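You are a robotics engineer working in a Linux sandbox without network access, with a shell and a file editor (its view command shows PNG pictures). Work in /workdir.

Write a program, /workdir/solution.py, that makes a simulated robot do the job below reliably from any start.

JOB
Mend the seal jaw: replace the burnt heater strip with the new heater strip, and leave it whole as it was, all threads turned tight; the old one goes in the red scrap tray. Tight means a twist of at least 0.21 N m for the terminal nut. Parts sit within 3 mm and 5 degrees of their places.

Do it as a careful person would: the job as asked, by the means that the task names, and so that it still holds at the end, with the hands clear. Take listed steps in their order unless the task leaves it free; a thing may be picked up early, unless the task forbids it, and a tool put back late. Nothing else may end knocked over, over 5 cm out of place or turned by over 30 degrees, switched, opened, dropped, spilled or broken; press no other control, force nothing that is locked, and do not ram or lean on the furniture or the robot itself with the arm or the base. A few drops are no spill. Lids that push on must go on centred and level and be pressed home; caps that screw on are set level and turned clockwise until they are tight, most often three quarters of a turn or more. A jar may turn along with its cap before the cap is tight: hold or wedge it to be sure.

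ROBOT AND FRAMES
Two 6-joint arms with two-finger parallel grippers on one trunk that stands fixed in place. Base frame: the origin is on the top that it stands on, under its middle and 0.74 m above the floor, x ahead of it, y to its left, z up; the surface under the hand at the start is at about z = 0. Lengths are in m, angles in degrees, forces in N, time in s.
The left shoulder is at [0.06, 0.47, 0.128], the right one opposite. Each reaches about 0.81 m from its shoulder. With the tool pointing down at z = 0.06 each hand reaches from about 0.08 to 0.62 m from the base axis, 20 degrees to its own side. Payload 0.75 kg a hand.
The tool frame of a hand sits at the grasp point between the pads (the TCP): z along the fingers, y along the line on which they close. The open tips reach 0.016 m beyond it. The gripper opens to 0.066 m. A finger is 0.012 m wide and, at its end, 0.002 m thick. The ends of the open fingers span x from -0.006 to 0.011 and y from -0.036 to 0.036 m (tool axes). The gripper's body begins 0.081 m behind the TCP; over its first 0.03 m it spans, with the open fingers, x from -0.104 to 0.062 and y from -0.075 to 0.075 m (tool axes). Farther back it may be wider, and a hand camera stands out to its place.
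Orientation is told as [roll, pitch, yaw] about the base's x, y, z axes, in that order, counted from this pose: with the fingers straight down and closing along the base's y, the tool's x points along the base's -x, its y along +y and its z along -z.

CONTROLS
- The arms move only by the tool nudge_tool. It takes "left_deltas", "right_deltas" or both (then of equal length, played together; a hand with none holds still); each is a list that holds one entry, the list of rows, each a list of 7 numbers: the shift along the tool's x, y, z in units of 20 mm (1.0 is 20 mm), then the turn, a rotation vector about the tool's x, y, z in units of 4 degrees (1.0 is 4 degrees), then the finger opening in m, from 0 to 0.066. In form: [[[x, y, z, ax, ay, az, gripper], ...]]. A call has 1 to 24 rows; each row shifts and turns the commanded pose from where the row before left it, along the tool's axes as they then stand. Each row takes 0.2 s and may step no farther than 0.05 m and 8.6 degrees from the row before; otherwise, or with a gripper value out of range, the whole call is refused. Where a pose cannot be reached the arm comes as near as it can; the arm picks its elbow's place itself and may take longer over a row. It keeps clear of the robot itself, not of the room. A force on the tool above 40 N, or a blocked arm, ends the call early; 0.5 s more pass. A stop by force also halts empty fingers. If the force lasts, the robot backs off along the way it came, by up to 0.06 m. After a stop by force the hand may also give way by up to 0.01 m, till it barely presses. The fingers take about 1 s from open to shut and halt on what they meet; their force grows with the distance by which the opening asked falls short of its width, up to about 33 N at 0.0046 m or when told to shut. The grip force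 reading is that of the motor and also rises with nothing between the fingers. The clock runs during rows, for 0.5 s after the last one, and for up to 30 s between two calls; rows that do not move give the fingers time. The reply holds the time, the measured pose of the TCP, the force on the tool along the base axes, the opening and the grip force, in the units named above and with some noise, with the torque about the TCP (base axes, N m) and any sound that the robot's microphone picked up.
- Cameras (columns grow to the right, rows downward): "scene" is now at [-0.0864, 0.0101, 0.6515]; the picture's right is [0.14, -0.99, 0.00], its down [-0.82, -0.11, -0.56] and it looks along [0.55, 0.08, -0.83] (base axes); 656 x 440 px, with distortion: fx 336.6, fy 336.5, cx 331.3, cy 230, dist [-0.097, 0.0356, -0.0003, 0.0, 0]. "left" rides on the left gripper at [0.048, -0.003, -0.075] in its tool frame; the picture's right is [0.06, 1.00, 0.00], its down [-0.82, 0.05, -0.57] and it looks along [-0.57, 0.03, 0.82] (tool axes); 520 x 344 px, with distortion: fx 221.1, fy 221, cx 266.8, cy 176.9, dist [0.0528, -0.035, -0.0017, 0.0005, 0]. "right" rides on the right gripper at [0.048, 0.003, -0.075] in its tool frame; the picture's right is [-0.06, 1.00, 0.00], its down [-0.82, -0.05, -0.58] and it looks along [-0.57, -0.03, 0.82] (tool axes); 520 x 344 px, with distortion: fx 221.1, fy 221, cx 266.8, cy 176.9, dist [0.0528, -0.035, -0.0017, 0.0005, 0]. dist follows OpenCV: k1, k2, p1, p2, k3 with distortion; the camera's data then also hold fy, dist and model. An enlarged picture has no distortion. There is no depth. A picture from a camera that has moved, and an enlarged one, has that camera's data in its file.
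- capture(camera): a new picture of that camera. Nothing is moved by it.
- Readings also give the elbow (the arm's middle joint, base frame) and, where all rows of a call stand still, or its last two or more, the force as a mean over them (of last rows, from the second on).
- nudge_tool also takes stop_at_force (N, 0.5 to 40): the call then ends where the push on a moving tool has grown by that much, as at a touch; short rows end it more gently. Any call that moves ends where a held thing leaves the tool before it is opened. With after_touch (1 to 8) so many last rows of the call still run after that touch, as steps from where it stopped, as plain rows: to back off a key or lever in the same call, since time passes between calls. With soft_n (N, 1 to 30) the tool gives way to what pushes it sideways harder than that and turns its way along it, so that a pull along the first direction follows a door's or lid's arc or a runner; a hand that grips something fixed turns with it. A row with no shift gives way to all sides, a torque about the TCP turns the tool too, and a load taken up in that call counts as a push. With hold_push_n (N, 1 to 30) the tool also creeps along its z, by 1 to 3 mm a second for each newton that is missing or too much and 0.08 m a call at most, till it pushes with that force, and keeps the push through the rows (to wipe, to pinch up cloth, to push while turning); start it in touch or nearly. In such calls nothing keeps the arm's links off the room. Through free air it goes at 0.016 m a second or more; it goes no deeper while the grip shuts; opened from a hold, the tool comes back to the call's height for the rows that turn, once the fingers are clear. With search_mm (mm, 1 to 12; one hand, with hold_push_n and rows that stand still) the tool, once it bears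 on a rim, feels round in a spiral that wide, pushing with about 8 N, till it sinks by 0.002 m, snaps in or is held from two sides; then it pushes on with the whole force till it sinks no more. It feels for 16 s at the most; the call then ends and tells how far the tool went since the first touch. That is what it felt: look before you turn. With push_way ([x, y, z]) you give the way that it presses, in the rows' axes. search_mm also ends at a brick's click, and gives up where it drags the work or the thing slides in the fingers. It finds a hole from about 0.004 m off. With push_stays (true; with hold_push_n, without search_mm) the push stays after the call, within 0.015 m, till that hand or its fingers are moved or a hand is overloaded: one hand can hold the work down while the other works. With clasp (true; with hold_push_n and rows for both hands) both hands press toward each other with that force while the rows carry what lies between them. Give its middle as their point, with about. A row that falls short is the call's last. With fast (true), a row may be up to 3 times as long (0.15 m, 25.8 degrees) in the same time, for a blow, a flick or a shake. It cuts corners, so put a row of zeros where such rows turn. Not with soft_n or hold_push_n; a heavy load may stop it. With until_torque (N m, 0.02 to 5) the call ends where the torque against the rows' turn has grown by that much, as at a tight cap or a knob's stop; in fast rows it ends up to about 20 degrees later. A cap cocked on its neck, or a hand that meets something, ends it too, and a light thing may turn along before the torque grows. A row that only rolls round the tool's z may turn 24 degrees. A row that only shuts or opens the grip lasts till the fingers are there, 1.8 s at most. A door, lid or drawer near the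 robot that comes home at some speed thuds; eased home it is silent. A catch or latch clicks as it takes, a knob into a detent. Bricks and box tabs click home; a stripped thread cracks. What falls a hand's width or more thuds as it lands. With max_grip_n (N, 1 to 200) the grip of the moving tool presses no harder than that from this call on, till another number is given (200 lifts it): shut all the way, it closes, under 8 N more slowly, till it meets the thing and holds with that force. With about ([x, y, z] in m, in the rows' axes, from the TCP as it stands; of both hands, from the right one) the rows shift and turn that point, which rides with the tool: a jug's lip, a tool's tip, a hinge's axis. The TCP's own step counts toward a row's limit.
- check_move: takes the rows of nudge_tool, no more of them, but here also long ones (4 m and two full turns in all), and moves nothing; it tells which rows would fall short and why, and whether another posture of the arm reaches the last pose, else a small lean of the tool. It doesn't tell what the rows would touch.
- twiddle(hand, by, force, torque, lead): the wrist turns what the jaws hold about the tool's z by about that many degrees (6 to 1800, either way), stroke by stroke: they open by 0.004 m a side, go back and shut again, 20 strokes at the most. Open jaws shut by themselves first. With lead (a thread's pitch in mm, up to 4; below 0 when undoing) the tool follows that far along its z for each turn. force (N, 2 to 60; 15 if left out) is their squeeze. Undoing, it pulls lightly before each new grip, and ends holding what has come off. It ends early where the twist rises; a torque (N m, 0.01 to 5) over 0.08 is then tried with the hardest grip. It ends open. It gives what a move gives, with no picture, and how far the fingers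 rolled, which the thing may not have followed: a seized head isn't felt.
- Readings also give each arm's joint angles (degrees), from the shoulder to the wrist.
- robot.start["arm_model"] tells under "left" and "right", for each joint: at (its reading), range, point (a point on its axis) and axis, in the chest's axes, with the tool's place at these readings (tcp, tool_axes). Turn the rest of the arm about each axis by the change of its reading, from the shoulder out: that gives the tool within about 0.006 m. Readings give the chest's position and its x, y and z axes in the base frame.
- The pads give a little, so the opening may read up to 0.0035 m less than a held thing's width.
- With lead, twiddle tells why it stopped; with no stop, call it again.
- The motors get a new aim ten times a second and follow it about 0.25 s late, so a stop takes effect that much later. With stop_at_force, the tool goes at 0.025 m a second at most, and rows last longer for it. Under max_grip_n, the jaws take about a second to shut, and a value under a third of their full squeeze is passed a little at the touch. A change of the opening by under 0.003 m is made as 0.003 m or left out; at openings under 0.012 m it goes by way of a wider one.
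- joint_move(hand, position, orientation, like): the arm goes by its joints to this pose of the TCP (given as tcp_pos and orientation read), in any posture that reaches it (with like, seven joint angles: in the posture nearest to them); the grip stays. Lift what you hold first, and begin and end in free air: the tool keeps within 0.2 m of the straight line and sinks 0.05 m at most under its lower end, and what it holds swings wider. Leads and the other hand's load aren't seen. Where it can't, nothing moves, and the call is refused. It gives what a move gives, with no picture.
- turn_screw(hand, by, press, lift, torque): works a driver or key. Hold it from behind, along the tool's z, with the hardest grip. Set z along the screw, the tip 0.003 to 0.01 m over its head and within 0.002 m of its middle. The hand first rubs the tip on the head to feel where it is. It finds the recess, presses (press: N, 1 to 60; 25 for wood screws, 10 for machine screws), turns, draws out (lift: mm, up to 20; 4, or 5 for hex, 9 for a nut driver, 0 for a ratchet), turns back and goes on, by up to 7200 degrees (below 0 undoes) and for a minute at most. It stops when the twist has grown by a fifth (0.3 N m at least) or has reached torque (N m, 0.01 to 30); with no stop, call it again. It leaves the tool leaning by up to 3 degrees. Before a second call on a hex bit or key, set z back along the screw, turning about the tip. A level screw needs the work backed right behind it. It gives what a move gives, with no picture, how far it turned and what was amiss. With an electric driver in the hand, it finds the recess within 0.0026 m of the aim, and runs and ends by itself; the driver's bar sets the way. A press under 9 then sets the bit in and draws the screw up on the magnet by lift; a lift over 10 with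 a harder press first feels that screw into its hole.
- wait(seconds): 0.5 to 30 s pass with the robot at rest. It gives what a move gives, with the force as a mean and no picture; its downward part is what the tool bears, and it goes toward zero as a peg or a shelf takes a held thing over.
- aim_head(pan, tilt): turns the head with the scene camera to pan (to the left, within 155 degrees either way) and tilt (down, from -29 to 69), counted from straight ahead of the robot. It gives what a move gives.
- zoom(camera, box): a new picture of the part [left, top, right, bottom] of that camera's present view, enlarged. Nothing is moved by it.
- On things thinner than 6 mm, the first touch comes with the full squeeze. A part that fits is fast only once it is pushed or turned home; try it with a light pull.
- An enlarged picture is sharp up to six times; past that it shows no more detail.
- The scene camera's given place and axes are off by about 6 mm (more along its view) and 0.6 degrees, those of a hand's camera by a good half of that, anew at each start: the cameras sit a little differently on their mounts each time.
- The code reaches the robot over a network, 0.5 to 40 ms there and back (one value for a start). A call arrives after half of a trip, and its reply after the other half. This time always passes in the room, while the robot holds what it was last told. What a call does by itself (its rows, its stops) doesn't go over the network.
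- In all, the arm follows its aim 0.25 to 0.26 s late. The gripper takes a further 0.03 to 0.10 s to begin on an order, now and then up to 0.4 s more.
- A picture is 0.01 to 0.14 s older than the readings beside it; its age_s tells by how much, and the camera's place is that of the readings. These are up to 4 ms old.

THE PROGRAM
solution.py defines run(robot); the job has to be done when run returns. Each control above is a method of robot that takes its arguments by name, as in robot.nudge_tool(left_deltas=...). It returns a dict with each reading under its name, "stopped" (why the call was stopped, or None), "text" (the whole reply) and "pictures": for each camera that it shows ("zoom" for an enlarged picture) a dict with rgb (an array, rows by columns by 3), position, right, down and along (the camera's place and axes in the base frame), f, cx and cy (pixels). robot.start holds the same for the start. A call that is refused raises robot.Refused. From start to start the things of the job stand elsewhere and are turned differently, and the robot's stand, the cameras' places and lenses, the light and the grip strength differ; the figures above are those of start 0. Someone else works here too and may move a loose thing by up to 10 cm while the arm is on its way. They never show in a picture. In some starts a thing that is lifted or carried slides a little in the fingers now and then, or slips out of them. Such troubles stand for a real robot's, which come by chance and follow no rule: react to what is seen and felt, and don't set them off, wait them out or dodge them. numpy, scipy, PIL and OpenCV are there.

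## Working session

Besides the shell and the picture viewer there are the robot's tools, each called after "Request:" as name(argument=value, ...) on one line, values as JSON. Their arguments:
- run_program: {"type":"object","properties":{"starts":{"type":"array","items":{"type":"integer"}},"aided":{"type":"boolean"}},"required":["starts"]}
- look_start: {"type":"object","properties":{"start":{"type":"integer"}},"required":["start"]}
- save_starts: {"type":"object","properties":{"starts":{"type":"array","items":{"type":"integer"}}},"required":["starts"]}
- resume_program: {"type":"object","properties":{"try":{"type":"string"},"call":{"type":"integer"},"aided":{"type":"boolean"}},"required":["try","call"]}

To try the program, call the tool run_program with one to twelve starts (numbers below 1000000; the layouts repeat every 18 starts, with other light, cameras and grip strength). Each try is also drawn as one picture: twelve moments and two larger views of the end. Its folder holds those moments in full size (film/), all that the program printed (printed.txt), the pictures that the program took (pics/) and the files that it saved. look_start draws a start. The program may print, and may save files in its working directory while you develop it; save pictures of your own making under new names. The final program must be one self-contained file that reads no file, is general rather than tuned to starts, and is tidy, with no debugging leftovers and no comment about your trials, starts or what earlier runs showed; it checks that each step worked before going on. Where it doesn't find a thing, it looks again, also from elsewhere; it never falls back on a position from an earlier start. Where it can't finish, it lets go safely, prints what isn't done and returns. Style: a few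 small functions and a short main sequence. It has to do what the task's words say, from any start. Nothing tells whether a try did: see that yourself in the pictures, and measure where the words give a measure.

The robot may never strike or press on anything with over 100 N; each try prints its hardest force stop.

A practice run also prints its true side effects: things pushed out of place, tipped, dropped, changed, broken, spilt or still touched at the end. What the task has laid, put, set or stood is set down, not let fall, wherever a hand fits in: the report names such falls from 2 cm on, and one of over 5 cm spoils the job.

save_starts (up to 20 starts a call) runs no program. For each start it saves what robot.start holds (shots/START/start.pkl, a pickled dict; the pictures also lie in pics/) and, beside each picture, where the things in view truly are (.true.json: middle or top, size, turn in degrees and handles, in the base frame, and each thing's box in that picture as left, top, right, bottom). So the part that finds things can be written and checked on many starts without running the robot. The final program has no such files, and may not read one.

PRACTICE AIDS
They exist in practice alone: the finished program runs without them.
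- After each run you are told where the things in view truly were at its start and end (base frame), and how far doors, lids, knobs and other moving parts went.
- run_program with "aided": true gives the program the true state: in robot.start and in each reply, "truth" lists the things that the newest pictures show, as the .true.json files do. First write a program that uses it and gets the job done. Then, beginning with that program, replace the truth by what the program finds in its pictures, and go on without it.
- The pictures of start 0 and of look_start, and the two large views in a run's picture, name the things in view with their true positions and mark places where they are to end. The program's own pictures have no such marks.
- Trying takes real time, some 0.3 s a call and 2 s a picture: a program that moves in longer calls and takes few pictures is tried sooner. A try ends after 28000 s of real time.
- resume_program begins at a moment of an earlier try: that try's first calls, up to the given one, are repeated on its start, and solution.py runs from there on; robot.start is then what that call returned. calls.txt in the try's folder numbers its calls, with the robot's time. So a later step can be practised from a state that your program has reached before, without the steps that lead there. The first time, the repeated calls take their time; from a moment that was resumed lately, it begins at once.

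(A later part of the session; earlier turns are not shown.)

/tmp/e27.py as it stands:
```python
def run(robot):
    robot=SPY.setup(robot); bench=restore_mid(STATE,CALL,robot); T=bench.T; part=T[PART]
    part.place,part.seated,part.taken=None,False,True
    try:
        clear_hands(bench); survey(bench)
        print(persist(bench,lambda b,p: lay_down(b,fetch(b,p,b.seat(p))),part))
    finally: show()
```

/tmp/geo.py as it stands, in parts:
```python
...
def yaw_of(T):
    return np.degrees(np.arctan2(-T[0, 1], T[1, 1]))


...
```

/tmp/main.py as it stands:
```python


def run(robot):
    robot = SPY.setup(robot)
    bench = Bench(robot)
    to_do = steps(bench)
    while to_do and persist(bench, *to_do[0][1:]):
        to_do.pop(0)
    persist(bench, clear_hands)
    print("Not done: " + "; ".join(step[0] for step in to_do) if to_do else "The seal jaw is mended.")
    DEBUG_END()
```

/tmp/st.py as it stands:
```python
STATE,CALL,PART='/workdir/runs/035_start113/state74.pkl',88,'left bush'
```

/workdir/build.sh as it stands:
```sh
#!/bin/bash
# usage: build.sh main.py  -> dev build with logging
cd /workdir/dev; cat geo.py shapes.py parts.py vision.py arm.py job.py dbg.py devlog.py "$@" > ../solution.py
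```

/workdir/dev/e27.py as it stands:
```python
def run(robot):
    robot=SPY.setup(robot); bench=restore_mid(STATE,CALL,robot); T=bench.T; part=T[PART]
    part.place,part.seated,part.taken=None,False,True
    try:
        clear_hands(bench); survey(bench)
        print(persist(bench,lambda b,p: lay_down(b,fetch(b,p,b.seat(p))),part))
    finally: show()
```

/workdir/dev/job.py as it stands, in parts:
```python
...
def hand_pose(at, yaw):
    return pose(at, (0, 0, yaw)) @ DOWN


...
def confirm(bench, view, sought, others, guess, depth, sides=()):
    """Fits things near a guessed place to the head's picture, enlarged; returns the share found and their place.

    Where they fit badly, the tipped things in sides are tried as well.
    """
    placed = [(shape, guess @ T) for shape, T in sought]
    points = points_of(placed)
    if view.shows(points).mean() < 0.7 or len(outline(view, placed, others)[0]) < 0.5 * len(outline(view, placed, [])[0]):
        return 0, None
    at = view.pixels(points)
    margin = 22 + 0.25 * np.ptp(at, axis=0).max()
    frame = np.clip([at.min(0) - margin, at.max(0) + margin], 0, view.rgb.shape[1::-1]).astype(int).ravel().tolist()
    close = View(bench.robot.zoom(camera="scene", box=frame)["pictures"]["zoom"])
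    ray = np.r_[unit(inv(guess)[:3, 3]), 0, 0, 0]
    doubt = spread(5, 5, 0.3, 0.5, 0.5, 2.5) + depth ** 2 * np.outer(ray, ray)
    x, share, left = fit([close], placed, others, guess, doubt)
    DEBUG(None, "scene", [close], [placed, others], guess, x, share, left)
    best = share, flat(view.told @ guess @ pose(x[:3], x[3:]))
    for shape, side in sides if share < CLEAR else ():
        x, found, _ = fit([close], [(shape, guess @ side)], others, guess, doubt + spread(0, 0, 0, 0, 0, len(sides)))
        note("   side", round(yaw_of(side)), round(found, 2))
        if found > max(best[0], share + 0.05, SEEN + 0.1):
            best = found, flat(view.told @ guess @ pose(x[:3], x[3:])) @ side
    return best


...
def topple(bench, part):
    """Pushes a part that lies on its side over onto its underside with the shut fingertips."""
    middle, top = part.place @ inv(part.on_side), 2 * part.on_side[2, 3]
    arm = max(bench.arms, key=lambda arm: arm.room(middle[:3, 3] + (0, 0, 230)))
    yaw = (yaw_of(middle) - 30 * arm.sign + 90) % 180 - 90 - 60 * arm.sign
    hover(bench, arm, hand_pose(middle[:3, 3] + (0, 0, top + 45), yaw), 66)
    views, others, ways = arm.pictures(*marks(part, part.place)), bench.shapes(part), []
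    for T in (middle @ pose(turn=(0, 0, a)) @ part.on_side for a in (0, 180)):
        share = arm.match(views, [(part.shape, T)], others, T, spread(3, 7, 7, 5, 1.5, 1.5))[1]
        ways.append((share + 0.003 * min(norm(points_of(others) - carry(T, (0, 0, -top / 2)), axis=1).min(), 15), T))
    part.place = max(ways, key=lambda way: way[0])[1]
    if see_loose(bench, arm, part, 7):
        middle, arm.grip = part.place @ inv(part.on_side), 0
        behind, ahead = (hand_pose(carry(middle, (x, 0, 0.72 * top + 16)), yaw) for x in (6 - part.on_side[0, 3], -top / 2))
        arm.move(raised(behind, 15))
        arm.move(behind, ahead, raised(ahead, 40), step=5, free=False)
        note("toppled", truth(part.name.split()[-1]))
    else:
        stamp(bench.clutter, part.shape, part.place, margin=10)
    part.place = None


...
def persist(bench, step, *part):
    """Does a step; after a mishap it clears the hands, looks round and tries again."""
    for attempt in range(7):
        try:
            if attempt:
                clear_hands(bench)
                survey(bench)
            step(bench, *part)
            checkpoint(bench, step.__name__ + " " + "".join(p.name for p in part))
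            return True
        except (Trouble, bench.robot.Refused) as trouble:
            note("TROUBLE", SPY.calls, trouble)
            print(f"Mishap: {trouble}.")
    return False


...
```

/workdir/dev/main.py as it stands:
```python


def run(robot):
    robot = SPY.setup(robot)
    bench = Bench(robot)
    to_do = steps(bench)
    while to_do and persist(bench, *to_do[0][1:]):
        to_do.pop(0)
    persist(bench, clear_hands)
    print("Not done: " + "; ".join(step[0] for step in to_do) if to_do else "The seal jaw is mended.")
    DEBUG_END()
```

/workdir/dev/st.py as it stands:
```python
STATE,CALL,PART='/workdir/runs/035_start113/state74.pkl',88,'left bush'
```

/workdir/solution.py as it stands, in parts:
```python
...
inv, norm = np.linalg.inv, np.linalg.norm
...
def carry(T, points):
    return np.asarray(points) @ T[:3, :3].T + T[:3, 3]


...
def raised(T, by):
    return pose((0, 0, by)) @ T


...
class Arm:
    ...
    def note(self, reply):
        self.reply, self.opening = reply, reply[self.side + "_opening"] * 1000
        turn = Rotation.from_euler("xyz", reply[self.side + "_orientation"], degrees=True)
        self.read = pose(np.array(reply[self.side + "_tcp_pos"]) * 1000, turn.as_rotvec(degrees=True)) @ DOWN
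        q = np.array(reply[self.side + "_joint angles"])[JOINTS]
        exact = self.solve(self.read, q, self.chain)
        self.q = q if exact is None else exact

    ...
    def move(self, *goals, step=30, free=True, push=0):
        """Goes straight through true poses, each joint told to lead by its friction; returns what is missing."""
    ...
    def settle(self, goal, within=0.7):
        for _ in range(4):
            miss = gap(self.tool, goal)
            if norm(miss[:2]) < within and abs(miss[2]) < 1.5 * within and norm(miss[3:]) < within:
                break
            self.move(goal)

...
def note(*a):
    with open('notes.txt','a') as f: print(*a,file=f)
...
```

```bash
cd /workdir; python3 - <<'E'
p='dev/job.py'; s=open(p).read()
a=s.index('        middle, arm.grip = part.place @ inv(part.on_side), 0'); b=s.index('        note("toppled"')
s=s[:a]+'''        middle, arm.grip, face = part.place @ inv(part.on_side), part.opening, -part.on_side[0, 3]
        path = [(face + 5, top + 10), (face + 5, 0.3 * top), (face, 0.4 * top), (face - 0.4 * top, 0.9 * top), (-top / 2, top)]
        path = [hand_pose(carry(middle, (x - part.opening / 2, 0, z + 16)), yaw) for x, z in path]
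        arm.move(*path[:2])
        arm.settle(path[1])
        arm.move(*path[2:], raised(path[-1], 40), step=3, free=False)
'''+s[b:]
open(p,'w').write(s)
E
sed -i 's/for attempt in range(7)/for attempt in range(7)/' dev/job.py
./build.sh st.py e27.py; sed -i 's/for attempt in range(7)/for attempt in range(3)/; s/^        note("   side".*//' solution.py
```

```text
(no output)
```

Request:
resume_program(try="035_start113", call=88, aided=true)

```text
start 113: the program ran to its end; ended at 230 s after 43 calls; force stops 0; side effects: none; picture: runs/046_start113/film.png
truly, at the start (base frame, m): new heater strip middle [0.207, -0.283, 0.005], turned -167.0 degrees; seal cover middle [0.25, 0.05, 0.047], turned -90.0 degrees; clamp frame middle [0.25, 0.05, 0.05], turned -90.0 degrees; ceramic bush middle [0.25, 0.15, 0.06], turned -90.0 degrees; ceramic bush middle [0.25, -0.05, 0.06], turned -90.0 degrees; terminal nut middle [0.25, 0.15, 0.073], turned -90.0 degrees; terminal nut middle [0.25, -0.05, 0.073], turned -90.0 degrees; red scrap tray top [0.36, 0.33, 0.004], turned -90.0 degrees; red scrap tray middle [0.36, 0.33, 0.015], turned -90.0 degrees; leaflet middle [0.583, -0.009, 0.133], turned -91.0 degrees
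truly, at the end (base frame, m): new heater strip middle [0.207, -0.283, 0.005], turned -167.0 degrees; seal cover middle [0.25, 0.05, 0.047], turned -90.0 degrees; clamp frame middle [0.25, 0.05, 0.05], turned -90.0 degrees; ceramic bush middle [0.203, 0.25, 0.006], turned -95.0 degrees; ceramic bush middle [0.25, -0.05, 0.06], turned -90.0 degrees; terminal nut middle [0.258, 0.272, 0.008], turned 5.0 degrees; terminal nut middle [0.25, -0.05, 0.073], turned -90.0 degrees; burnt heater strip middle [0.25, 0.05, 0.041], turned -90.0 degrees; red scrap tray middle [0.36, 0.33, 0.015], turned -90.0 degrees
Mishap: the left bush lay on its side.
True
spot left bush (array([220.84, 205.9 ,   8.48]), np.float64(172.77606125126863), np.float64(2.2204460492503128e-16))
toppled [('ceramic bush', [0.207, 0.202, 0.006], -96.0, 180), ('ceramic bush', [0.25, -0.05, 0.06], -90.0, 0)]
TROUBLE 106 the left bush lay on its side
spot left bush (array([200.17, 208.2 ,  -0.93]), np.float64(-0.1312184839465445), np.float64(1.0))
fetch left bush left [ -0.  -0. -90.]
shut left bush 16.5 [ 0.52  0.   17.98] [ 0.  -0.1  0. ]
lift [ 0.42  0.11 -0.32  0.2   0.07  0.22] 16.5
down left bush [195. 255.   0.] -0.0 [-1.01  1.01 -3.1   0.21  0.13 -0.04] 16.5
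== 131 t=229.5 <lambda> left bush [('ceramic bush', [0.203, 0.25, 0.006], -95.0, 180), ('ceramic bush', [0.25, -0.05, 0.06], -90.0, 0)]

cost {'joint_move': (2, 2, 2), 'nudge_tool': (17, 54, 53), 'aim_head': (2, 3, 2), 'capture': (8, 10, 0), 'zoom': (14, 18, 0)} real 96
```

```bash
cd /workdir; python3 - <<'E'
p='dev/job.py'; s=open(p).read()
s=s.replace('''        note("   side", round(yaw_of(side)), round(found, 2))\n''','')
s=s.replace('"""Pushes a part that lies on its side over onto its underside with the shut fingertips."""','"""Tips a part that lies on its side over onto its underside, wiping up its upper face with a finger\'s pad."""')
open(p,'w').write(s)
E
./build.sh main.py
```

```text
(no output)
```

Request:
run_program(starts=[130,131,132,133,134,135,136,137,138,139,140,141], aided=true)

```text
start 130: the program ran to its end; ended at 954 s after 666 calls; force stops 0; side effects: none; picture: runs/047_start130/film.png
truly, at the start (base frame, m): new heater strip middle [0.311, -0.311, 0.005], turned -165.0 degrees; seal cover middle [0.25, -0.05, 0.047], turned -90.0 degrees; clamp frame middle [0.25, -0.05, 0.05], turned -90.0 degrees; ceramic bush middle [0.25, 0.05, 0.06], turned -90.0 degrees; ceramic bush middle [0.25, -0.15, 0.06], turned -90.0 degrees; terminal nut middle [0.25, 0.05, 0.073], turned -90.0 degrees; terminal nut middle [0.25, -0.15, 0.073], turned -90.0 degrees; red scrap tray top [0.36, 0.23, 0.004], turned -90.0 degrees; leaflet middle [0.58, -0.176, 0.133], turned -93.0 degrees; red scrap tray middle [0.36, 0.23, 0.015], turned -90.0 degrees
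truly, at the end (base frame, m): seal cover middle [0.25, -0.049, 0.047], turned -90.0 degrees; clamp frame middle [0.25, -0.05, 0.05], turned -90.0 degrees; ceramic bush middle [0.25, 0.051, 0.06], turned -90.0 degrees; ceramic bush middle [0.25, -0.15, 0.06], turned -90.0 degrees; terminal nut middle [0.25, 0.05, 0.073], turned 35.0 degrees; terminal nut middle [0.25, -0.15, 0.073], turned 13.0 degrees; burnt heater strip middle [0.36, 0.228, 0.009], turned -90.0 degrees; red scrap tray top [0.358, 0.23, 0.004], turned -90.0 degrees; red scrap tray middle [0.358, 0.23, 0.015], turned -90.0 degrees; leaflet middle [0.58, -0.176, 0.133], turned -93.0 degrees
Mishap: the new strip is not in the fingers.
right nut: 0.38 N m
left nut: 0.39 N m
The seal jaw is mended.
cost {'joint_move': (5, 8, 4), 'nudge_tool': (368, 1465, 901), 'capture': (103, 165, 0), 'zoom': (183, 334, 0), 'aim_head': (6, 13, 46), 'wait': (1, 1, 2)} real 2220

start 131: the program ran to its end; ended at 865 s after 566 calls; force stops 0; side effects: none; picture: runs/047_start131/film.png
truly, at the start (base frame, m): new heater strip middle [0.207, -0.283, 0.005], turned -167.0 degrees; seal cover middle [0.25, 0.05, 0.047], turned -90.0 degrees; clamp frame middle [0.25, 0.05, 0.05], turned -90.0 degrees; ceramic bush middle [0.25, -0.05, 0.06], turned -90.0 degrees; terminal nut middle [0.25, 0.15, 0.073], turned -90.0 degrees; terminal nut middle [0.25, -0.05, 0.073], turned -90.0 degrees; red scrap tray top [0.36, 0.33, 0.004], turned -90.0 degrees; red scrap tray middle [0.36, 0.33, 0.015], turned -90.0 degrees; leaflet middle [0.583, -0.009, 0.133], turned -91.0 degrees
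truly, at the end (base frame, m): new heater strip middle [0.25, 0.05, 0.041], turned -90.0 degrees; seal cover middle [0.25, 0.05, 0.047], turned -90.0 degrees; clamp frame middle [0.25, 0.051, 0.05], turned -90.0 degrees; ceramic bush middle [0.25, 0.151, 0.06], turned -90.0 degrees; ceramic bush middle [0.25, -0.051, 0.06], turned -90.0 degrees; terminal nut middle [0.25, 0.15, 0.073], turned 22.0 degrees; terminal nut middle [0.25, -0.05, 0.073], turned 19.0 degrees; burnt heater strip middle [0.355, 0.326, 0.009], turned -90.0 degrees; red scrap tray top [0.353, 0.33, 0.004], turned -90.0 degrees; red scrap tray middle [0.353, 0.33, 0.015], turned -90.0 degrees
right nut: 0.39 N m
left nut: 0.40 N m
The seal jaw is mended.
cost {'joint_move': (4, 8, 3), 'nudge_tool': (341, 1465, 850), 'capture': (85, 142, 0), 'zoom': (133, 184, 0), 'aim_head': (3, 5, 11)} real 1970

start 132: the program ran to its end; ended at 897 s after 595 calls; force stops 0; side effects: none; picture: runs/047_start132/film.png
truly, at the start (base frame, m): new heater strip middle [0.177, -0.147, 0.005], turned -69.0 degrees; seal cover middle [0.3, 0.05, 0.047], turned -90.0 degrees; clamp frame middle [0.3, 0.05, 0.05], turned -90.0 degrees; ceramic bush middle [0.3, 0.15, 0.06], turned -90.0 degrees; ceramic bush middle [0.3, -0.05, 0.06], turned -90.0 degrees; terminal nut middle [0.3, 0.15, 0.073], turned -90.0 degrees; terminal nut middle [0.3, -0.05, 0.073], turned -90.0 degrees; red scrap tray top [0.41, 0.33, 0.004], turned -90.0 degrees; leaflet middle [0.641, -0.061, 0.133], turned -97.0 degrees; red scrap tray middle [0.41, 0.33, 0.015], turned -90.0 degrees
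truly, at the end (base frame, m): new heater strip middle [0.3, 0.05, 0.041], turned -90.0 degrees; seal cover middle [0.3, 0.05, 0.047], turned -90.0 degrees; clamp frame middle [0.3, 0.05, 0.05], turned -90.0 degrees; ceramic bush middle [0.3, 0.15, 0.06], turned -90.0 degrees; ceramic bush middle [0.3, -0.051, 0.06], turned -90.0 degrees; terminal nut middle [0.3, 0.15, 0.073], turned 8.0 degrees; terminal nut middle [0.3, -0.05, 0.073], turned 15.0 degrees; burnt heater strip middle [0.412, 0.335, 0.009], turned -90.0 degrees; red scrap tray top [0.41, 0.33, 0.004], turned -90.0 degrees; red scrap tray middle [0.41, 0.33, 0.015], turned -90.0 degrees
Mishap: the new strip is not where it was.
right nut: 0.41 N m
left nut: 0.40 N m
The seal jaw is mended.
cost {'joint_move': (4, 9, 3), 'nudge_tool': (359, 1622, 881), 'capture': (86, 142, 0), 'zoom': (142, 206, 0), 'aim_head': (4, 5, 12)} real 2147

start 133: the program ran to its end; ended at 871 s after 571 calls; force stops 0; side effects: none; picture: runs/047_start133/film.png
truly, at the start (base frame, m): new heater strip middle [0.282, -0.257, 0.005], turned -158.0 degrees; seal cover middle [0.3, 0.0, 0.047], turned -90.0 degrees; clamp frame middle [0.3, 0.0, 0.05], turned -90.0 degrees; ceramic bush middle [0.3, 0.1, 0.06], turned -90.0 degrees; ceramic bush middle [0.3, -0.1, 0.06], turned -90.0 degrees; terminal nut middle [0.3, 0.1, 0.073], turned -90.0 degrees; terminal nut middle [0.3, -0.1, 0.073], turned -90.0 degrees; red scrap tray top [0.41, 0.28, 0.004], turned -90.0 degrees; red scrap tray middle [0.41, 0.28, 0.015], turned -90.0 degrees; leaflet middle [0.656, 0.071, 0.133], turned -87.0 degrees
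truly, at the end (base frame, m): seal cover middle [0.3, -0.001, 0.047], turned -90.0 degrees; clamp frame middle [0.299, -0.001, 0.05], turned -90.0 degrees; ceramic bush middle [0.3, 0.099, 0.06], turned -91.0 degrees; ceramic bush middle [0.3, -0.101, 0.06], turned -90.0 degrees; terminal nut middle [0.3, 0.1, 0.073], turned 37.0 degrees; terminal nut middle [0.3, -0.1, 0.073], turned 18.0 degrees; burnt heater strip middle [0.41, 0.284, 0.009], turned -90.0 degrees; red scrap tray top [0.41, 0.28, 0.004], turned -90.0 degrees; red scrap tray middle [0.41, 0.28, 0.015], turned -90.0 degrees
right nut: 0.38 N m
left nut: 0.42 N m
The seal jaw is mended.
cost {'joint_move': (4, 10, 4), 'nudge_tool': (343, 1532, 856), 'capture': (86, 145, 0), 'zoom': (135, 195, 0), 'aim_head': (3, 6, 11)} real 2063

start 134: the program ran to its end; ended at 911 s after 619 calls; force stops 0; side effects: none; picture: runs/047_start134/film.png
truly, at the start (base frame, m): new heater strip middle [0.209, -0.264, 0.005], turned -41.0 degrees; seal cover middle [0.25, -0.05, 0.047], turned -90.0 degrees; clamp frame middle [0.25, -0.05, 0.05], turned -90.0 degrees; terminal nut middle [0.25, 0.05, 0.073], turned -90.0 degrees; terminal nut middle [0.25, -0.15, 0.073], turned -90.0 degrees; red scrap tray top [0.36, 0.23, 0.004], turned -90.0 degrees; leaflet middle [0.587, 0.055, 0.133], turned -86.0 degrees; red scrap tray middle [0.36, 0.23, 0.015], turned -90.0 degrees
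truly, at the end (base frame, m): seal cover middle [0.25, -0.05, 0.047], turned -90.0 degrees; clamp frame middle [0.25, -0.051, 0.05], turned -90.0 degrees; ceramic bush middle [0.25, 0.051, 0.06], turned -90.0 degrees; ceramic bush middle [0.25, -0.151, 0.06], turned -93.0 degrees; terminal nut middle [0.25, 0.05, 0.073], turned 27.0 degrees; terminal nut middle [0.25, -0.15, 0.073], turned 14.0 degrees; burnt heater strip middle [0.359, 0.236, 0.009], turned -90.0 degrees; red scrap tray top [0.36, 0.23, 0.004], turned -90.0 degrees; red scrap tray middle [0.36, 0.23, 0.015], turned -90.0 degrees
Mishap: the right bush is not where it was.
right nut: 0.38 N m
left nut: 0.39 N m
The seal jaw is mended.
cost {'joint_move': (4, 8, 3), 'nudge_tool': (366, 1533, 894), 'capture': (93, 146, 0), 'zoom': (152, 211, 0), 'aim_head': (4, 8, 13)} real 2098

start 135: the program ran to its end; ended at 882 s after 597 calls; force stops 0; side effects: none; picture: runs/047_start135/film.png
truly, at the start (base frame, m): new heater strip middle [0.193, -0.158, 0.005], turned 115.0 degrees; seal cover middle [0.3, -0.1, 0.047], turned -90.0 degrees; clamp frame middle [0.3, -0.1, 0.05], turned -90.0 degrees; ceramic bush middle [0.3, 0.0, 0.06], turned -90.0 degrees; ceramic bush middle [0.3, -0.2, 0.06], turned -90.0 degrees; terminal nut middle [0.3, 0.0, 0.073], turned -90.0 degrees; terminal nut middle [0.3, -0.2, 0.073], turned -90.0 degrees; red scrap tray top [0.41, 0.18, 0.004], turned -90.0 degrees; red scrap tray middle [0.41, 0.18, 0.015], turned -90.0 degrees; leaflet middle [0.577, -0.207, 0.133], turned -92.0 degrees
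truly, at the end (base frame, m): seal cover middle [0.301, -0.099, 0.047], turned -90.0 degrees; clamp frame middle [0.3, -0.1, 0.05], turned -90.0 degrees; ceramic bush middle [0.3, 0.0, 0.06], turned -90.0 degrees; ceramic bush middle [0.3, -0.2, 0.06], turned -90.0 degrees; terminal nut middle [0.3, 0.0, 0.073], turned 35.0 degrees; terminal nut middle [0.3, -0.2, 0.073], turned 20.0 degrees; burnt heater strip middle [0.41, 0.186, 0.009], turned -90.0 degrees; red scrap tray top [0.408, 0.18, 0.004], turned -90.0 degrees; red scrap tray middle [0.408, 0.18, 0.015], turned -90.0 degrees; leaflet middle [0.577, -0.207, 0.133], turned -92.0 degrees
Mishap: the frame is not in the fingers.
right nut: 0.39 N m
left nut: 0.38 N m
The seal jaw is mended.
cost {'joint_move': (5, 10, 5), 'nudge_tool': (352, 1442, 862), 'capture': (91, 152, 0), 'zoom': (144, 222, 0), 'aim_head': (4, 7, 13), 'wait': (1, 3, 2)} real 2025

start 136: the program ran to its end; ended at 874 s after 574 calls; force stops 0; side effects: none; picture: runs/047_start136/film.png
truly, at the start (base frame, m): new heater strip middle [0.294, -0.32, 0.005], turned 13.0 degrees; seal cover middle [0.25, -0.05, 0.047], turned -90.0 degrees; clamp frame middle [0.25, -0.05, 0.05], turned -90.0 degrees; ceramic bush middle [0.25, -0.15, 0.06], turned -90.0 degrees; terminal nut middle [0.25, 0.05, 0.073], turned -90.0 degrees; terminal nut middle [0.25, -0.15, 0.073], turned -90.0 degrees; red scrap tray top [0.36, 0.23, 0.004], turned -90.0 degrees; leaflet middle [0.556, -0.014, 0.133], turned -89.0 degrees; red scrap tray middle [0.36, 0.23, 0.015], turned -90.0 degrees
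truly, at the end (base frame, m): seal cover middle [0.25, -0.05, 0.047], turned -90.0 degrees; clamp frame middle [0.25, -0.05, 0.05], turned -90.0 degrees; ceramic bush middle [0.25, 0.051, 0.06], turned -90.0 degrees; ceramic bush middle [0.25, -0.151, 0.06], turned -90.0 degrees; terminal nut middle [0.25, 0.05, 0.073], turned 35.0 degrees; terminal nut middle [0.25, -0.15, 0.073], turned 10.0 degrees; burnt heater strip middle [0.361, 0.233, 0.009], turned -90.0 degrees; red scrap tray top [0.36, 0.23, 0.004], turned -90.0 degrees; red scrap tray middle [0.36, 0.23, 0.015], turned -90.0 degrees
right nut: 0.40 N m
left nut: 0.38 N m
The seal jaw is mended.
cost {'joint_move': (4, 9, 4), 'nudge_tool': (340, 1506, 858), 'capture': (88, 148, 0), 'zoom': (139, 197, 0), 'aim_head': (3, 5, 12)} real 2039

start 137: the program ran to its end; ended at 988 s after 702 calls; force stops 0; side effects: none; picture: runs/047_start137/film.png
truly, at the start (base frame, m): new heater strip middle [0.424, -0.29, 0.005], turned -125.0 degrees; seal cover middle [0.25, 0.05, 0.047], turned -90.0 degrees; clamp frame middle [0.25, 0.05, 0.05], turned -90.0 degrees; terminal nut middle [0.25, 0.15, 0.073], turned -90.0 degrees; terminal nut middle [0.25, -0.05, 0.073], turned -90.0 degrees; red scrap tray top [0.36, 0.33, 0.004], turned -90.0 degrees; red scrap tray middle [0.36, 0.33, 0.015], turned -90.0 degrees; leaflet middle [0.574, 0.102, 0.133], turned -91.0 degrees
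truly, at the end (base frame, m): new heater strip middle [0.249, 0.049, 0.041], turned -90.0 degrees; seal cover middle [0.25, 0.049, 0.047], turned -90.0 degrees; clamp frame middle [0.249, 0.05, 0.05], turned -90.0 degrees; ceramic bush middle [0.25, 0.15, 0.06], turned -90.0 degrees; ceramic bush middle [0.25, -0.051, 0.06], turned -90.0 degrees; terminal nut middle [0.25, 0.15, 0.073], turned 34.0 degrees; terminal nut middle [0.25, -0.05, 0.073], turned 15.0 degrees; burnt heater strip middle [0.361, 0.335, 0.009], turned -90.0 degrees; red scrap tray top [0.36, 0.33, 0.004], turned -90.0 degrees; red scrap tray middle [0.36, 0.33, 0.015], turned -90.0 degrees; leaflet middle [0.574, 0.102, 0.133], turned -91.0 degrees
Mishap: the frame is not where it was.
right nut: 0.38 N m
left nut: 0.41 N m
The seal jaw is mended.
cost {'joint_move': (4, 9, 4), 'nudge_tool': (405, 1691, 971), 'capture': (107, 169, 0), 'zoom': (182, 263, 0), 'aim_head': (4, 6, 12)} real 2333

start 138: the program ran to its end; ended at 857 s after 575 calls; force stops 0; side effects: none; picture: runs/047_start138/film.png
truly, at the start (base frame, m): new heater strip middle [0.347, -0.301, 0.005], turned -135.0 degrees; seal cover middle [0.2, 0.05, 0.047], turned -90.0 degrees; clamp frame middle [0.2, 0.05, 0.05], turned -90.0 degrees; terminal nut middle [0.2, 0.15, 0.073], turned -90.0 degrees; terminal nut middle [0.2, -0.05, 0.073], turned -90.0 degrees; red scrap tray top [0.31, 0.33, 0.004], turned -90.0 degrees; leaflet middle [0.556, 0.068, 0.133], turned -91.0 degrees; red scrap tray middle [0.31, 0.33, 0.015], turned -90.0 degrees
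truly, at the end (base frame, m): seal cover middle [0.2, 0.05, 0.047], turned -90.0 degrees; clamp frame middle [0.2, 0.05, 0.05], turned -90.0 degrees; ceramic bush middle [0.2, 0.15, 0.06], turned -89.0 degrees; terminal nut middle [0.2, 0.15, 0.073], turned 37.0 degrees; terminal nut middle [0.2, -0.05, 0.073], turned 12.0 degrees; burnt heater strip middle [0.31, 0.337, 0.009], turned -90.0 degrees; red scrap tray top [0.31, 0.33, 0.004], turned -90.0 degrees; red scrap tray middle [0.31, 0.33, 0.015], turned -90.0 degrees; leaflet middle [0.556, 0.068, 0.133], turned -91.0 degrees
right nut: 0.40 N m
left nut: 0.38 N m
The seal jaw is mended.
cost {'joint_move': (4, 8, 3), 'nudge_tool': (335, 1426, 842), 'capture': (90, 159, 0), 'zoom': (143, 198, 0), 'aim_head': (3, 5, 11)} real 1965

start 139: the program ran to its end; ended at 880 s after 571 calls; force stops 0; side effects: none; picture: runs/047_start139/film.png
truly, at the start (base frame, m): new heater strip middle [0.204, -0.191, 0.005], turned -114.0 degrees; seal cover middle [0.3, -0.1, 0.047], turned -90.0 degrees; clamp frame middle [0.3, -0.1, 0.05], turned -90.0 degrees; ceramic bush middle [0.3, 0.0, 0.06], turned -90.0 degrees; ceramic bush middle [0.3, -0.2, 0.06], turned -90.0 degrees; terminal nut middle [0.3, 0.0, 0.073], turned -90.0 degrees; terminal nut middle [0.3, -0.2, 0.073], turned -90.0 degrees; red scrap tray top [0.41, 0.18, 0.004], turned -90.0 degrees; leaflet middle [0.572, -0.205, 0.133], turned -83.0 degrees; red scrap tray middle [0.41, 0.18, 0.015], turned -90.0 degrees
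truly, at the end (base frame, m): seal cover middle [0.3, -0.099, 0.047], turned -90.0 degrees; clamp frame middle [0.301, -0.099, 0.05], turned -90.0 degrees; ceramic bush middle [0.3, 0.0, 0.06], turned -91.0 degrees; ceramic bush middle [0.299, -0.2, 0.06], turned -91.0 degrees; terminal nut middle [0.3, 0.0, 0.073], turned 36.0 degrees; terminal nut middle [0.3, -0.2, 0.073], turned 10.0 degrees; burnt heater strip middle [0.41, 0.185, 0.009], turned -90.0 degrees; red scrap tray top [0.409, 0.18, 0.004], turned -90.0 degrees; red scrap tray middle [0.409, 0.18, 0.015], turned -90.0 degrees; leaflet middle [0.572, -0.205, 0.133], turned -83.0 degrees
right nut: 0.41 N m
left nut: 0.40 N m
The seal jaw is mended.
cost {'joint_move': (5, 10, 4), 'nudge_tool': (348, 1590, 862), 'capture': (84, 144, 0), 'zoom': (131, 191, 0), 'aim_head': (3, 5, 13)} real 2134

start 140: the program ran to its end; ended at 569 s after 460 calls; force stops 6, the hardest at 58 N; side effects: none; picture: runs/047_start140/film.png
truly, at the start (base frame, m): new heater strip middle [0.183, -0.285, 0.005], turned -3.0 degrees; seal cover middle [0.2, 0.0, 0.047], turned -90.0 degrees; clamp frame middle [0.2, 0.0, 0.05], turned -90.0 degrees; terminal nut middle [0.2, 0.1, 0.073], turned -90.0 degrees; terminal nut middle [0.2, -0.1, 0.073], turned -90.0 degrees; red scrap tray top [0.31, 0.28, 0.004], turned -90.0 degrees; leaflet middle [0.541, 0.066, 0.133], turned -85.0 degrees; red scrap tray middle [0.31, 0.28, 0.015], turned -90.0 degrees
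truly, at the end (base frame, m): new heater strip middle [0.183, -0.286, 0.005], turned 1.0 degrees; seal cover middle [0.431, 0.415, 0.011], turned -91.0 degrees; clamp frame middle [0.304, -0.023, 0.004], turned -91.0 degrees; ceramic bush middle [0.346, 0.477, 0.006], turned -91.0 degrees; ceramic bush middle [0.275, -0.183, 0.006], turned -90.0 degrees; terminal nut middle [0.191, 0.246, 0.008], turned -108.0 degrees; terminal nut middle [0.229, -0.219, 0.008], turned 37.0 degrees; burnt heater strip middle [0.312, 0.286, 0.009], turned -90.0 degrees; red scrap tray top [0.31, 0.28, 0.004], turned -90.0 degrees; red scrap tray middle [0.31, 0.28, 0.015], turned -90.0 degrees; leaflet middle [0.541, 0.066, 0.133], turned -85.0 degrees
Mishap: the right arm was stopped on its way.
Mishap: the new strip is not in the fingers.
Mishap: the right arm was stopped on its way.
Mishap: the right arm was stopped on its way.
Mishap: the right arm was stopped on its way.
Mishap: the right arm was stopped on its way.
Mishap: the right arm was stopped on its way.
Not done: put on the new strip; put on the cover; put on the frame; put on the right bush; put on the left bush; put on the right nut; put on the left nut; check that the burnt strip is still in the tray
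cost {'joint_move': (9, 12, 7), 'nudge_tool': (227, 726, 544), 'capture': (66, 99, 0), 'zoom': (149, 270, 0), 'aim_head': (8, 15, 17), 'wait': (1, 2, 2)} real 1286

start 141: the program ran to its end; ended at 905 s after 626 calls; force stops 0; side effects: none; picture: runs/047_start141/film.png
truly, at the start (base frame, m): new heater strip middle [0.315, -0.289, 0.005], turned 125.0 degrees; seal cover middle [0.3, -0.05, 0.047], turned -90.0 degrees; clamp frame middle [0.3, -0.05, 0.05], turned -90.0 degrees; ceramic bush middle [0.3, -0.15, 0.06], turned -90.0 degrees; terminal nut middle [0.3, 0.05, 0.073], turned -90.0 degrees; terminal nut middle [0.3, -0.15, 0.073], turned -90.0 degrees; red scrap tray top [0.41, 0.23, 0.004], turned -90.0 degrees; red scrap tray middle [0.41, 0.23, 0.015], turned -90.0 degrees; leaflet middle [0.618, 0.029, 0.133], turned -88.0 degrees
truly, at the end (base frame, m): seal cover middle [0.3, -0.051, 0.047], turned -90.0 degrees; clamp frame middle [0.301, -0.05, 0.05], turned -90.0 degrees; ceramic bush middle [0.3, 0.05, 0.06], turned -90.0 degrees; ceramic bush middle [0.3, -0.151, 0.06], turned -90.0 degrees; terminal nut middle [0.3, 0.05, 0.073], turned 36.0 degrees; terminal nut middle [0.3, -0.15, 0.073], turned 14.0 degrees; burnt heater strip middle [0.41, 0.238, 0.009], turned -90.0 degrees; red scrap tray top [0.41, 0.23, 0.004], turned -90.0 degrees; red scrap tray middle [0.41, 0.23, 0.015], turned -90.0 degrees
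right nut: 0.47 N m
left nut: 0.39 N m
The seal jaw is mended.
cost {'joint_move': (4, 9, 3), 'nudge_tool': (377, 1525, 889), 'capture': (93, 152, 0), 'zoom': (149, 207, 0), 'aim_head': (3, 4, 11)} real 2076
```

```bash
cd /workdir; grep -nE "^(==|TROUBLE|DROP|SLIP|!!|spot|found|hand over|raked|toppled|fetch|shut|touch|lift)" runs/047_start140/notes.txt | cut -c1-260 | tail -50
```

```text
38:fetch left bush left [ -0.  -0. -90.]
41:shut left bush 16.299999999999997 [ 0.68  0.   17.54] [0.01 0.1  0.21]
42:lift [ 0.5   0.48 -0.05  0.06 -0.02 -0.11] 16.0
47:== 87 t=162.9 take_off left bush [('ceramic bush', [0.346, 0.477, 0.006], -91.0, 0), ('ceramic bush', [0.2, -0.1, 0.06], -90.0, 0)]
48:fetch right nut right [ 0. -0. 90.]
68:lift [ 0.7   0.9  -0.32  0.1  -0.2   0.09] 29.1
73:== 138 t=272.3 take_off right nut [('terminal nut', [0.191, 0.246, 0.008], -108.0, 0), ('terminal nut', [0.229, -0.219, 0.008], 37.0, 0)]
74:fetch right bush right [ 0. -0. 90.]
77:shut right bush 16.299999999999997 [ 0.67  0.   18.11] [0.01 0.5  0.01]
78:lift [-0.03 -0.97 -0.23 -0.12  0.03  0.05] 16.299999999999997
83:== 158 t=296.1 take_off right bush [('ceramic bush', [0.346, 0.477, 0.006], -91.0, 0), ('ceramic bush', [0.275, -0.183, 0.006], -90.0, 0)]
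84:fetch frame left [ -0.  -0. -90.]
87:shut frame 43.2 [ 0.53  0.   16.26] [-0.1  0.2  0.1]
100:lift [ 0.8  -1.23  1.45 -0.21 -0.07  0.02] 43.2
105:== 199 t=336.4 take_off frame [('clamp frame', [0.304, -0.023, 0.004], -91.0, 0)]
106:fetch cover left [ -0.  -0. -90.]
109:shut cover 19.2 [-0.51  0.   27.54] [ 0.  -0.   0.1]
110:lift [ 0.18 -0.24  0.34 -0.03 -0.02 -0.12] 19.2
115:== 223 t=362.1 take_off cover [('seal cover', [0.431, 0.415, 0.011], -91.0, 0)]
116:fetch burnt strip left [ -0.  -0. -90.]
119:touch 0.9313214611752514 [ 0.   -0.77  0.93 -0.24 -0.08  0.12]
120:shut burnt strip 13.100000000000001 [ 0.78  0.   16.93] [-0.   0.1  0.1]
139:lift [-0.14 -1.47  2.57 -0.21 -0.08 -0.04] 13.100000000000001
145:== 276 t=406.1 scrap burnt strip [('new heater strip', [0.183, -0.285, 0.005], -3.0, 0), ('burnt heater strip', [0.312, 0.286, 0.009], -90.0, 0)]
146:fetch new strip right [ 0. -0. 90.]
149:!! 291 ['time: 424.3', "right joints allow a turn about the tool's z of: [110.0, -230.0]", 'stops so far: 1, the hardest at 42 N', 'stopped in row 4 (right hand): the force on the tool passed its limit at 42 N (the readings are from after the stop); the co
150:TROUBLE 292 the right arm was stopped on its way
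160:fetch new strip right [ 0. -0. 90.]
163:touch 1.1775875461447818 [-0.06  0.54  1.18  0.2   0.05  0.1 ]
164:shut new strip 13.100000000000001 [-0.08  0.   17.18] [ 0.91 -0.29 -0.1 ]
165:!! 321 ['time: 451.1', "right joints allow a turn about the tool's z of: [110.0, -230.0]", 'stops so far: 1, the hardest at 42 N', 'stopped in row 8 (right hand): the held thing left the tool; the commanded pose is now the measured one']
166:SLIP new strip from [ 180.83 -272.37    0.  ] at [ 180.94 -272.58   79.19] now [('new heater strip', [0.183, -0.286, 0.005], 1.0, 0), ('burnt heater strip', [0.312, 0.286, 0.009], -90.0, 0)]
167:TROUBLE 326 the new strip is not in the fingers
171:spot new strip (array([ 179.64, -273.11,   -0.47]), np.float64(-87.57208736124633), np.float64(1.0000000000000002))
178:fetch new strip right [ 0. -0. 90.]
181:!! 353 ['time: 481.2', "right joints allow a turn about the tool's z of: [120.0, -230.0]", 'stops so far: 2, the hardest at 44 N', 'stopped in row 4 (right hand): the force on the tool passed its limit at 44 N (the readings are from after the stop); the co
182:TROUBLE 354 the right arm was stopped on its way
192:fetch new strip right [ 0. -0. 90.]
195:!! 377 ['time: 499.7', "right joints allow a turn about the tool's z of: [120.0, -230.0]", 'stops so far: 3, the hardest at 49 N', 'stopped in row 4 (right hand): the force on the tool passed its limit at 49 N (the readings are from after the stop); the co
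196:TROUBLE 378 the right arm was stopped on its way
206:fetch new strip right [ 0. -0. 90.]
209:!! 404 ['time: 521.3', "right joints allow a turn about the tool's z of: [120.0, -230.0]", 'stops so far: 4, the hardest at 49 N', 'stopped in row 3 (right hand): the force on the tool passed its limit at 48 N (the readings are from after the stop); the co
210:TROUBLE 405 the right arm was stopped on its way
220:fetch new strip right [ 0. -0. 90.]
223:!! 431 ['time: 543.1', "right joints allow a turn about the tool's z of: [120.0, -230.0]", 'stops so far: 5, the hardest at 49 N', 'stopped in row 3 (right hand): the force on the tool passed its limit at 49 N (the readings are from after the stop); the co
224:TROUBLE 432 the right arm was stopped on its way
234:fetch new strip right [ 0. -0. 90.]
237:!! 458 ['time: 565.3', "right joints allow a turn about the tool's z of: [120.0, -230.0]", 'stops so far: 6, the hardest at 58 N', 'stopped in row 3 (right hand): the force on the tool passed its limit at 58 N (the readings are from after the stop); the co
238:TROUBLE 459 the right arm was stopped on its way
239:== 460 t=569.4 clear_hands  []
```

View /workdir/runs/047_start140/film.png

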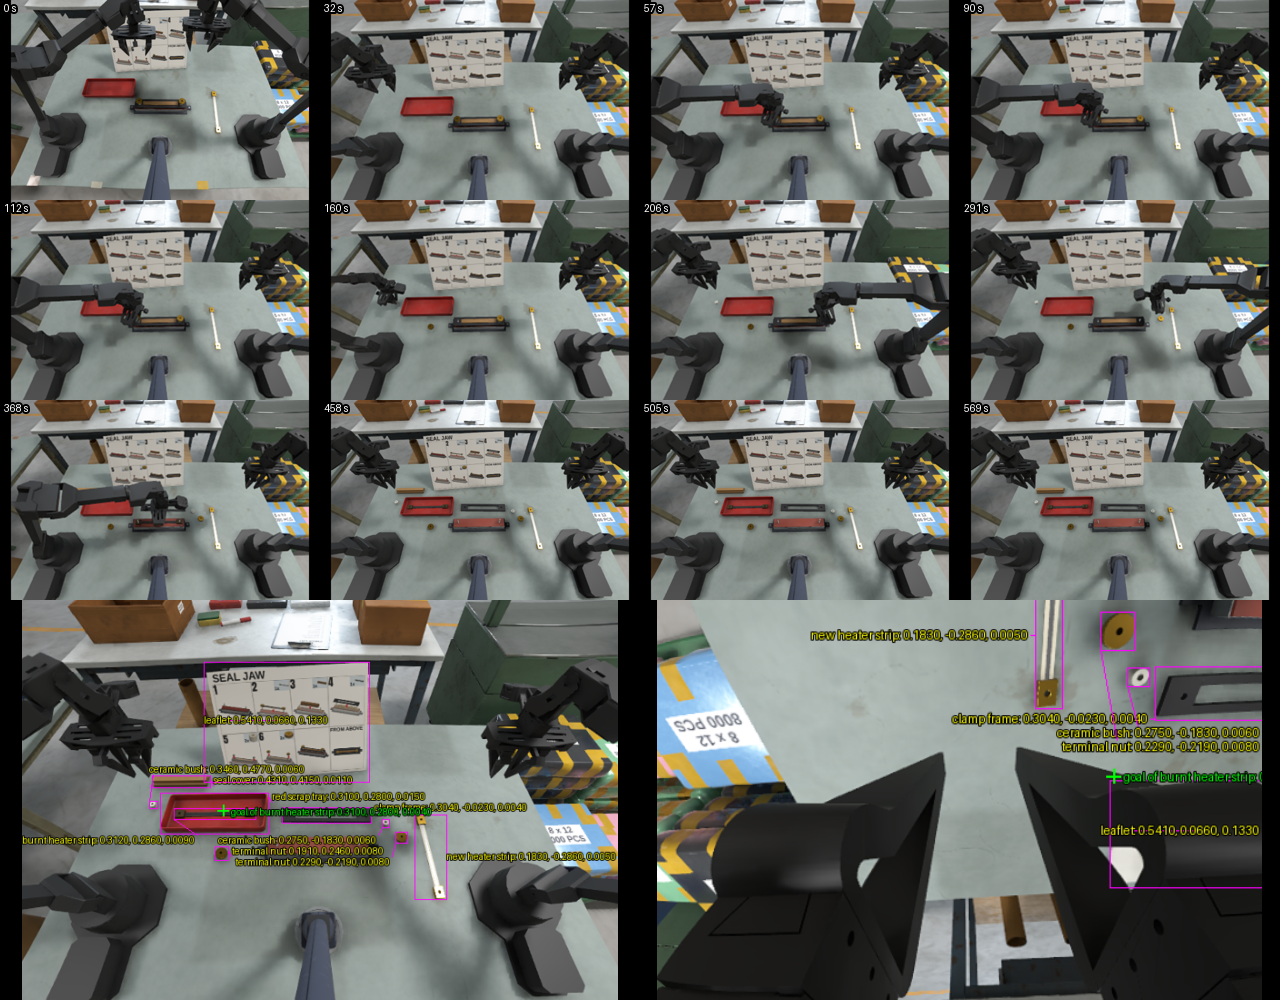

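```bash
cd /workdir; sed -n 1,14p runs/047_start140/notes.txt | cut -c1-220; sed -n 145,182p runs/047_start140/notes.txt | cut -c1-520; sed -n 277,293p runs/047_start140/calls.txt | cut -c1-300; ls runs/047_start140 | head -80 | tr '\n' ' '
```

```text
calibrate left [-4.41 -0.83  6.12 -0.    0.07  0.11] 0.9235815952267691
calibrate right [-3.81  4.76  8.85  0.06  0.05 -0.26] 1.0
== 10 t=11.1 prepare  []
  [13] t=12.5 BASE+BURNT+COVER+FRAME+B share 0.90 x [ 0.29 -0.77 -4.05  0.14 -0.28  1.13] sd [0.3  0.16 0.71 0.2  0.21 0.1 ]
jaw -4.781918073250258 [191.76  13.23   0.  ] 1.1270710048326025
  [16] t=21.8 TRAY share 0.91 x [-5.   -5.43  4.15  0.37 -0.06  1.25] sd [0.63 0.4  0.98 0.27 0.32 0.17]
spot scrap tray (array([295.  , 294.57,   4.15]), np.float64(1.2456549725471597), np.float64(1.0))
  [17] t=21.8 STRIP share 0.96 x [ 2.07  0.37 -0.46  0.04  0.05 -1.85] sd [0.82 0.85 1.99 0.41 0.49 0.21]
spot new strip (array([ 180.37, -272.07,   -0.46]), np.float64(-91.84931723860682), np.float64(1.0000000000000002))
== 17 t=21.8 survey  []
== 17 t=21.8 lay_ready new strip [('new heater strip', [0.183, -0.285, 0.005], -3.0, 0)]
fetch left nut left [ -0.  -0. -90.]
  [20] t=36.7 BASE+BURNT+COVER+FRAME+B share 0.97 x [  1.56 -17.72   1.51  -1.97   1.63  -5.1 ] sd [0.09 0.1  0.24 0.1  0.09 0.07]
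  [23] t=39.4 BASE+BURNT+COVER+FRAME+B share 0.98 x [ 1.26  0.06 -0.01 -0.02 -0.06  0.03] sd [0.07 0.08 0.18 0.08 0.08 0.06]
== 276 t=406.1 scrap burnt strip [('new heater strip', [0.183, -0.285, 0.005], -3.0, 0), ('burnt heater strip', [0.312, 0.286, 0.009], -90.0, 0)]
fetch new strip right [ 0. -0. 90.]
  [281] t=414.0 STRIP share 1.00 x [ 0.48  0.06  0.02  0.52 -0.01 -0.  ] sd [0.86 0.07 0.74 0.95 0.5  0.05]
  [285] t=415.9 STRIP share 0.99 x [-0.07 -0.08  0.12  0.48  0.05 -0.09] sd [0.86 0.07 0.51 0.95 0.4  0.05]
!! 291 ['time: 424.3', "right joints allow a turn about the tool's z of: [110.0, -230.0]", 'stops so far: 1, the hardest at 42 N', 'stopped in row 4 (right hand): the force on the tool passed its limit at 42 N (the readings are from after the stop); the commanded pose is now the measured one']
TROUBLE 292 the right arm was stopped on its way
  [296] t=429.3 TRAY share 0.90 x [ 1.44 -6.85  3.89  0.47  0.    0.28] sd [0.62 0.4  0.96 0.27 0.32 0.17]
  [297] t=429.3 BURNT share 0.63 x [3.11 0.39 0.66 0.19 0.01 0.26] sd [1.13 0.8  1.79 0.37 0.49 0.25]
  [298] t=429.3 STRIP share 0.96 x [-0.18 -0.21 -0.5   0.01  0.05 -0.02] sd [0.82 0.85 1.98 0.41 0.49 0.21]
  [299] t=429.3 COVER share 0.97 x [ 0.72  4.02 -0.97  0.31  0.05  0.41] sd [1.27 1.1  1.61 0.34 0.48 0.29]
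  [300] t=429.3 FRAME share 0.92 x [ 0.32  1.83 -0.03 -0.02  0.08 -0.23] sd [0.66 0.23 1.08 0.47 0.37 0.29]
  [301] t=429.3 BUSH_FROM_AFAR share 1.00 x [-0.33  0.31 -0.49  0.06  0.05  0.1 ] sd [1.35 0.65 2.36 0.49 0.48 2.3 ]
  [302] t=429.3 BUSH_FROM_AFAR share 1.00 x [-1.97  4.57 -0.38 -0.05  0.06 -0.02] sd [1.37 1.62 2.07 0.47 0.48 2.33]
  [303] t=429.3 NUT share 0.99 x [ 0.04 -0.03 -0.48  0.03  0.03 -0.15] sd [1.14 0.74 2.25 0.49 0.49 2.33]
  [304] t=429.3 NUT share 0.99 x [-1.3   0.19 -0.48 -0.03  0.02 -0.08] sd [0.97 0.93 2.24 0.49 0.49 2.33]
fetch new strip right [ 0. -0. 90.]
  [308] t=436.4 STRIP share 1.00 x [ 0.03 -0.19 -0.33  0.54 -0.02  0.07] sd [0.85 0.07 0.7  0.96 0.49 0.05]
  [312] t=438.1 STRIP share 0.97 x [ 0.12  0.46  0.06  0.35 -0.16  0.02] sd [0.89 0.07 0.46 0.96 0.39 0.04]
touch 1.1775875461447818 [-0.06  0.54  1.18  0.2   0.05  0.1 ]
shut new strip 13.100000000000001 [-0.08  0.   17.18] [ 0.91 -0.29 -0.1 ]
!! 321 ['time: 451.1', "right joints allow a turn about the tool's z of: [110.0, -230.0]", 'stops so far: 1, the hardest at 42 N', 'stopped in row 8 (right hand): the held thing left the tool; the commanded pose is now the measured one']
SLIP new strip from [ 180.83 -272.37    0.  ] at [ 180.94 -272.58   79.19] now [('new heater strip', [0.183, -0.286, 0.005], 1.0, 0), ('burnt heater strip', [0.312, 0.286, 0.009], -90.0, 0)]
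TROUBLE 326 the new strip is not in the fingers
  [331] t=458.2 TRAY share 0.91 x [ 1.4  -6.86  3.93  0.46 -0.01  0.28] sd [0.62 0.4  0.97 0.27 0.32 0.17]
  [332] t=458.2 BURNT share 0.61 x [ 3.17  0.45  0.56  0.19 -0.    0.25] sd [1.13 0.8  1.79 0.37 0.49 0.25]
  [333] t=458.2 STRIP share 0.96 x [ 3.11 -0.36 -0.47 -0.02  0.07  2.43] sd [0.87 0.76 1.95 0.42 0.49 0.22]
spot new strip (array([ 179.64, -273.11,   -0.47]), np.float64(-87.57208736124633), np.float64(1.0000000000000002))
  [334] t=458.2 COVER share 0.97 x [ 0.73  4.03 -0.96  0.31  0.05  0.39] sd [1.27 1.1  1.61 0.34 0.48 0.29]
  [335] t=458.2 FRAME share 0.92 x [ 0.31  1.82 -0.02 -0.02  0.09 -0.23] sd [0.65 0.23 1.07 0.47 0.37 0.29]
  [336] t=458.2 BUSH_FROM_AFAR share 1.00 x [-0.28  0.31 -0.56  0.06  0.04  0.07] sd [1.35 0.65 2.36 0.49 0.48 2.29]
  [337] t=458.2 BUSH_FROM_AFAR share 1.00 x [-1.97  4.57 -0.39 -0.05  0.06 -0.02] sd [1.37 1.62 2.07 0.47 0.48 2.33]
  [338] t=458.2 NUT share 0.97 x [ 0.14 -0.07 -0.64  0.03  0.03 -0.17] sd [1.14 0.74 2.24 0.49 0.49 2.32]
  [339] t=458.2 NUT share 1.00 x [-1.31  0.2  -0.48 -0.03  0.03 -0.1 ] sd [0.98 0.94 2.25 0.49 0.49 2.33]
fetch new strip right [ 0. -0. 90.]
  [343] t=471.3 STRIP share 1.00 x [-0.37 -0.52  0.46  0.23 -0.03  0.06] sd [0.84 0.08 0.74 0.99 0.51 0.05]
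  [347] t=473.1 STRIP share 0.98 x [ 0.34  0.27 -0.34 -0.06 -0.02  0.03] sd [0.86 0.08 0.48 1.03 0.41 0.04]
!! 353 ['time: 481.2', "right joints allow a turn about the tool's z of: [120.0, -230.0]", 'stops so far: 2, the hardest at 44 N', 'stopped in row 4 (right hand): the force on the tool passed its limit at 44 N (the readings are from after the stop); the commanded pose is now the measured one']
TROUBLE 354 the right arm was stopped on its way
277 411.0 s nudge_tool
278 414.0 s nudge_tool
279 414.0 s capture
280 414.0 s zoom
281 414.0 s zoom
282 415.9 s nudge_tool
283 415.9 s capture
284 416.0 s zoom
285 416.0 s zoom
286 417.7 s nudge_tool
287 419.0 s nudge_tool
288 420.3 s nudge_tool
289 421.7 s nudge_tool
290 423.0 s nudge_tool
291 424.3 s nudge_tool
292 425.0 s joint_move
293 428.3 s nudge_tool
calls.txt film film.png fit0013_1.jpg fit0016_2.jpg fit0017_3.jpg fit0020_4.jpg fit0023_5.jpg fit0064_6.jpg fit0064_7.jpg fit0069_8.jpg fit0072_9.jpg fit0075_0.jpg fit0082_1.jpg fit0082_2.jpg fit0087_3.jpg fit0091_4.jpg fit0094_5.jpg fit0133_6.jpg fit0133_7.jpg fit0138_8.jpg fit0141_9.jpg fit0144_0.jpg fit0153_1.jpg fit0153_2.jpg fit0158_3.jpg fit0163_4.jpg fit0167_5.jpg fit0176_6.jpg fit0176_7.jpg fit0180_8.jpg fit0180_9.jpg fit0184_0.jpg fit0184_1.jpg fit0188_2.jpg fit0188_3.jpg fit0193_4.jpg fit0193_5.jpg fit0199_6.jpg fit0203_7.jpg fit0207_8.jpg fit0217_0.jpg fit0217_9.jpg fit0223_1.jpg fit0228_2.jpg fit0232_3.jpg fit0241_4.jpg fit0241_5.jpg fit0245_6.jpg fit0245_7.jpg fit0249_8.jpg fit0249_9.jpg fit0253_0.jpg fit0253_1.jpg fit0257_2.jpg fit0257_3.jpg fit0261_4.jpg fit0261_5.jpg fit0266_6.jpg fit0270_7.jpg fit0270_8.jpg fit0276_9.jpg fit0281_0.jpg fit0285_1.jpg fit0296_2.jpg fit0297_3.jpg fit0298_4.jpg fit0299_5.jpg fit0300_6.jpg fit0301_7.jpg fit0302_8.jpg fit0303_9.jpg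 fit0304_0.jpg fit0308_1.jpg fit0312_2.jpg fit0331_3.jpg fit0332_4.jpg fit0333_5.jpg fit0334_6.jpg fit0335_7.jpg 
```

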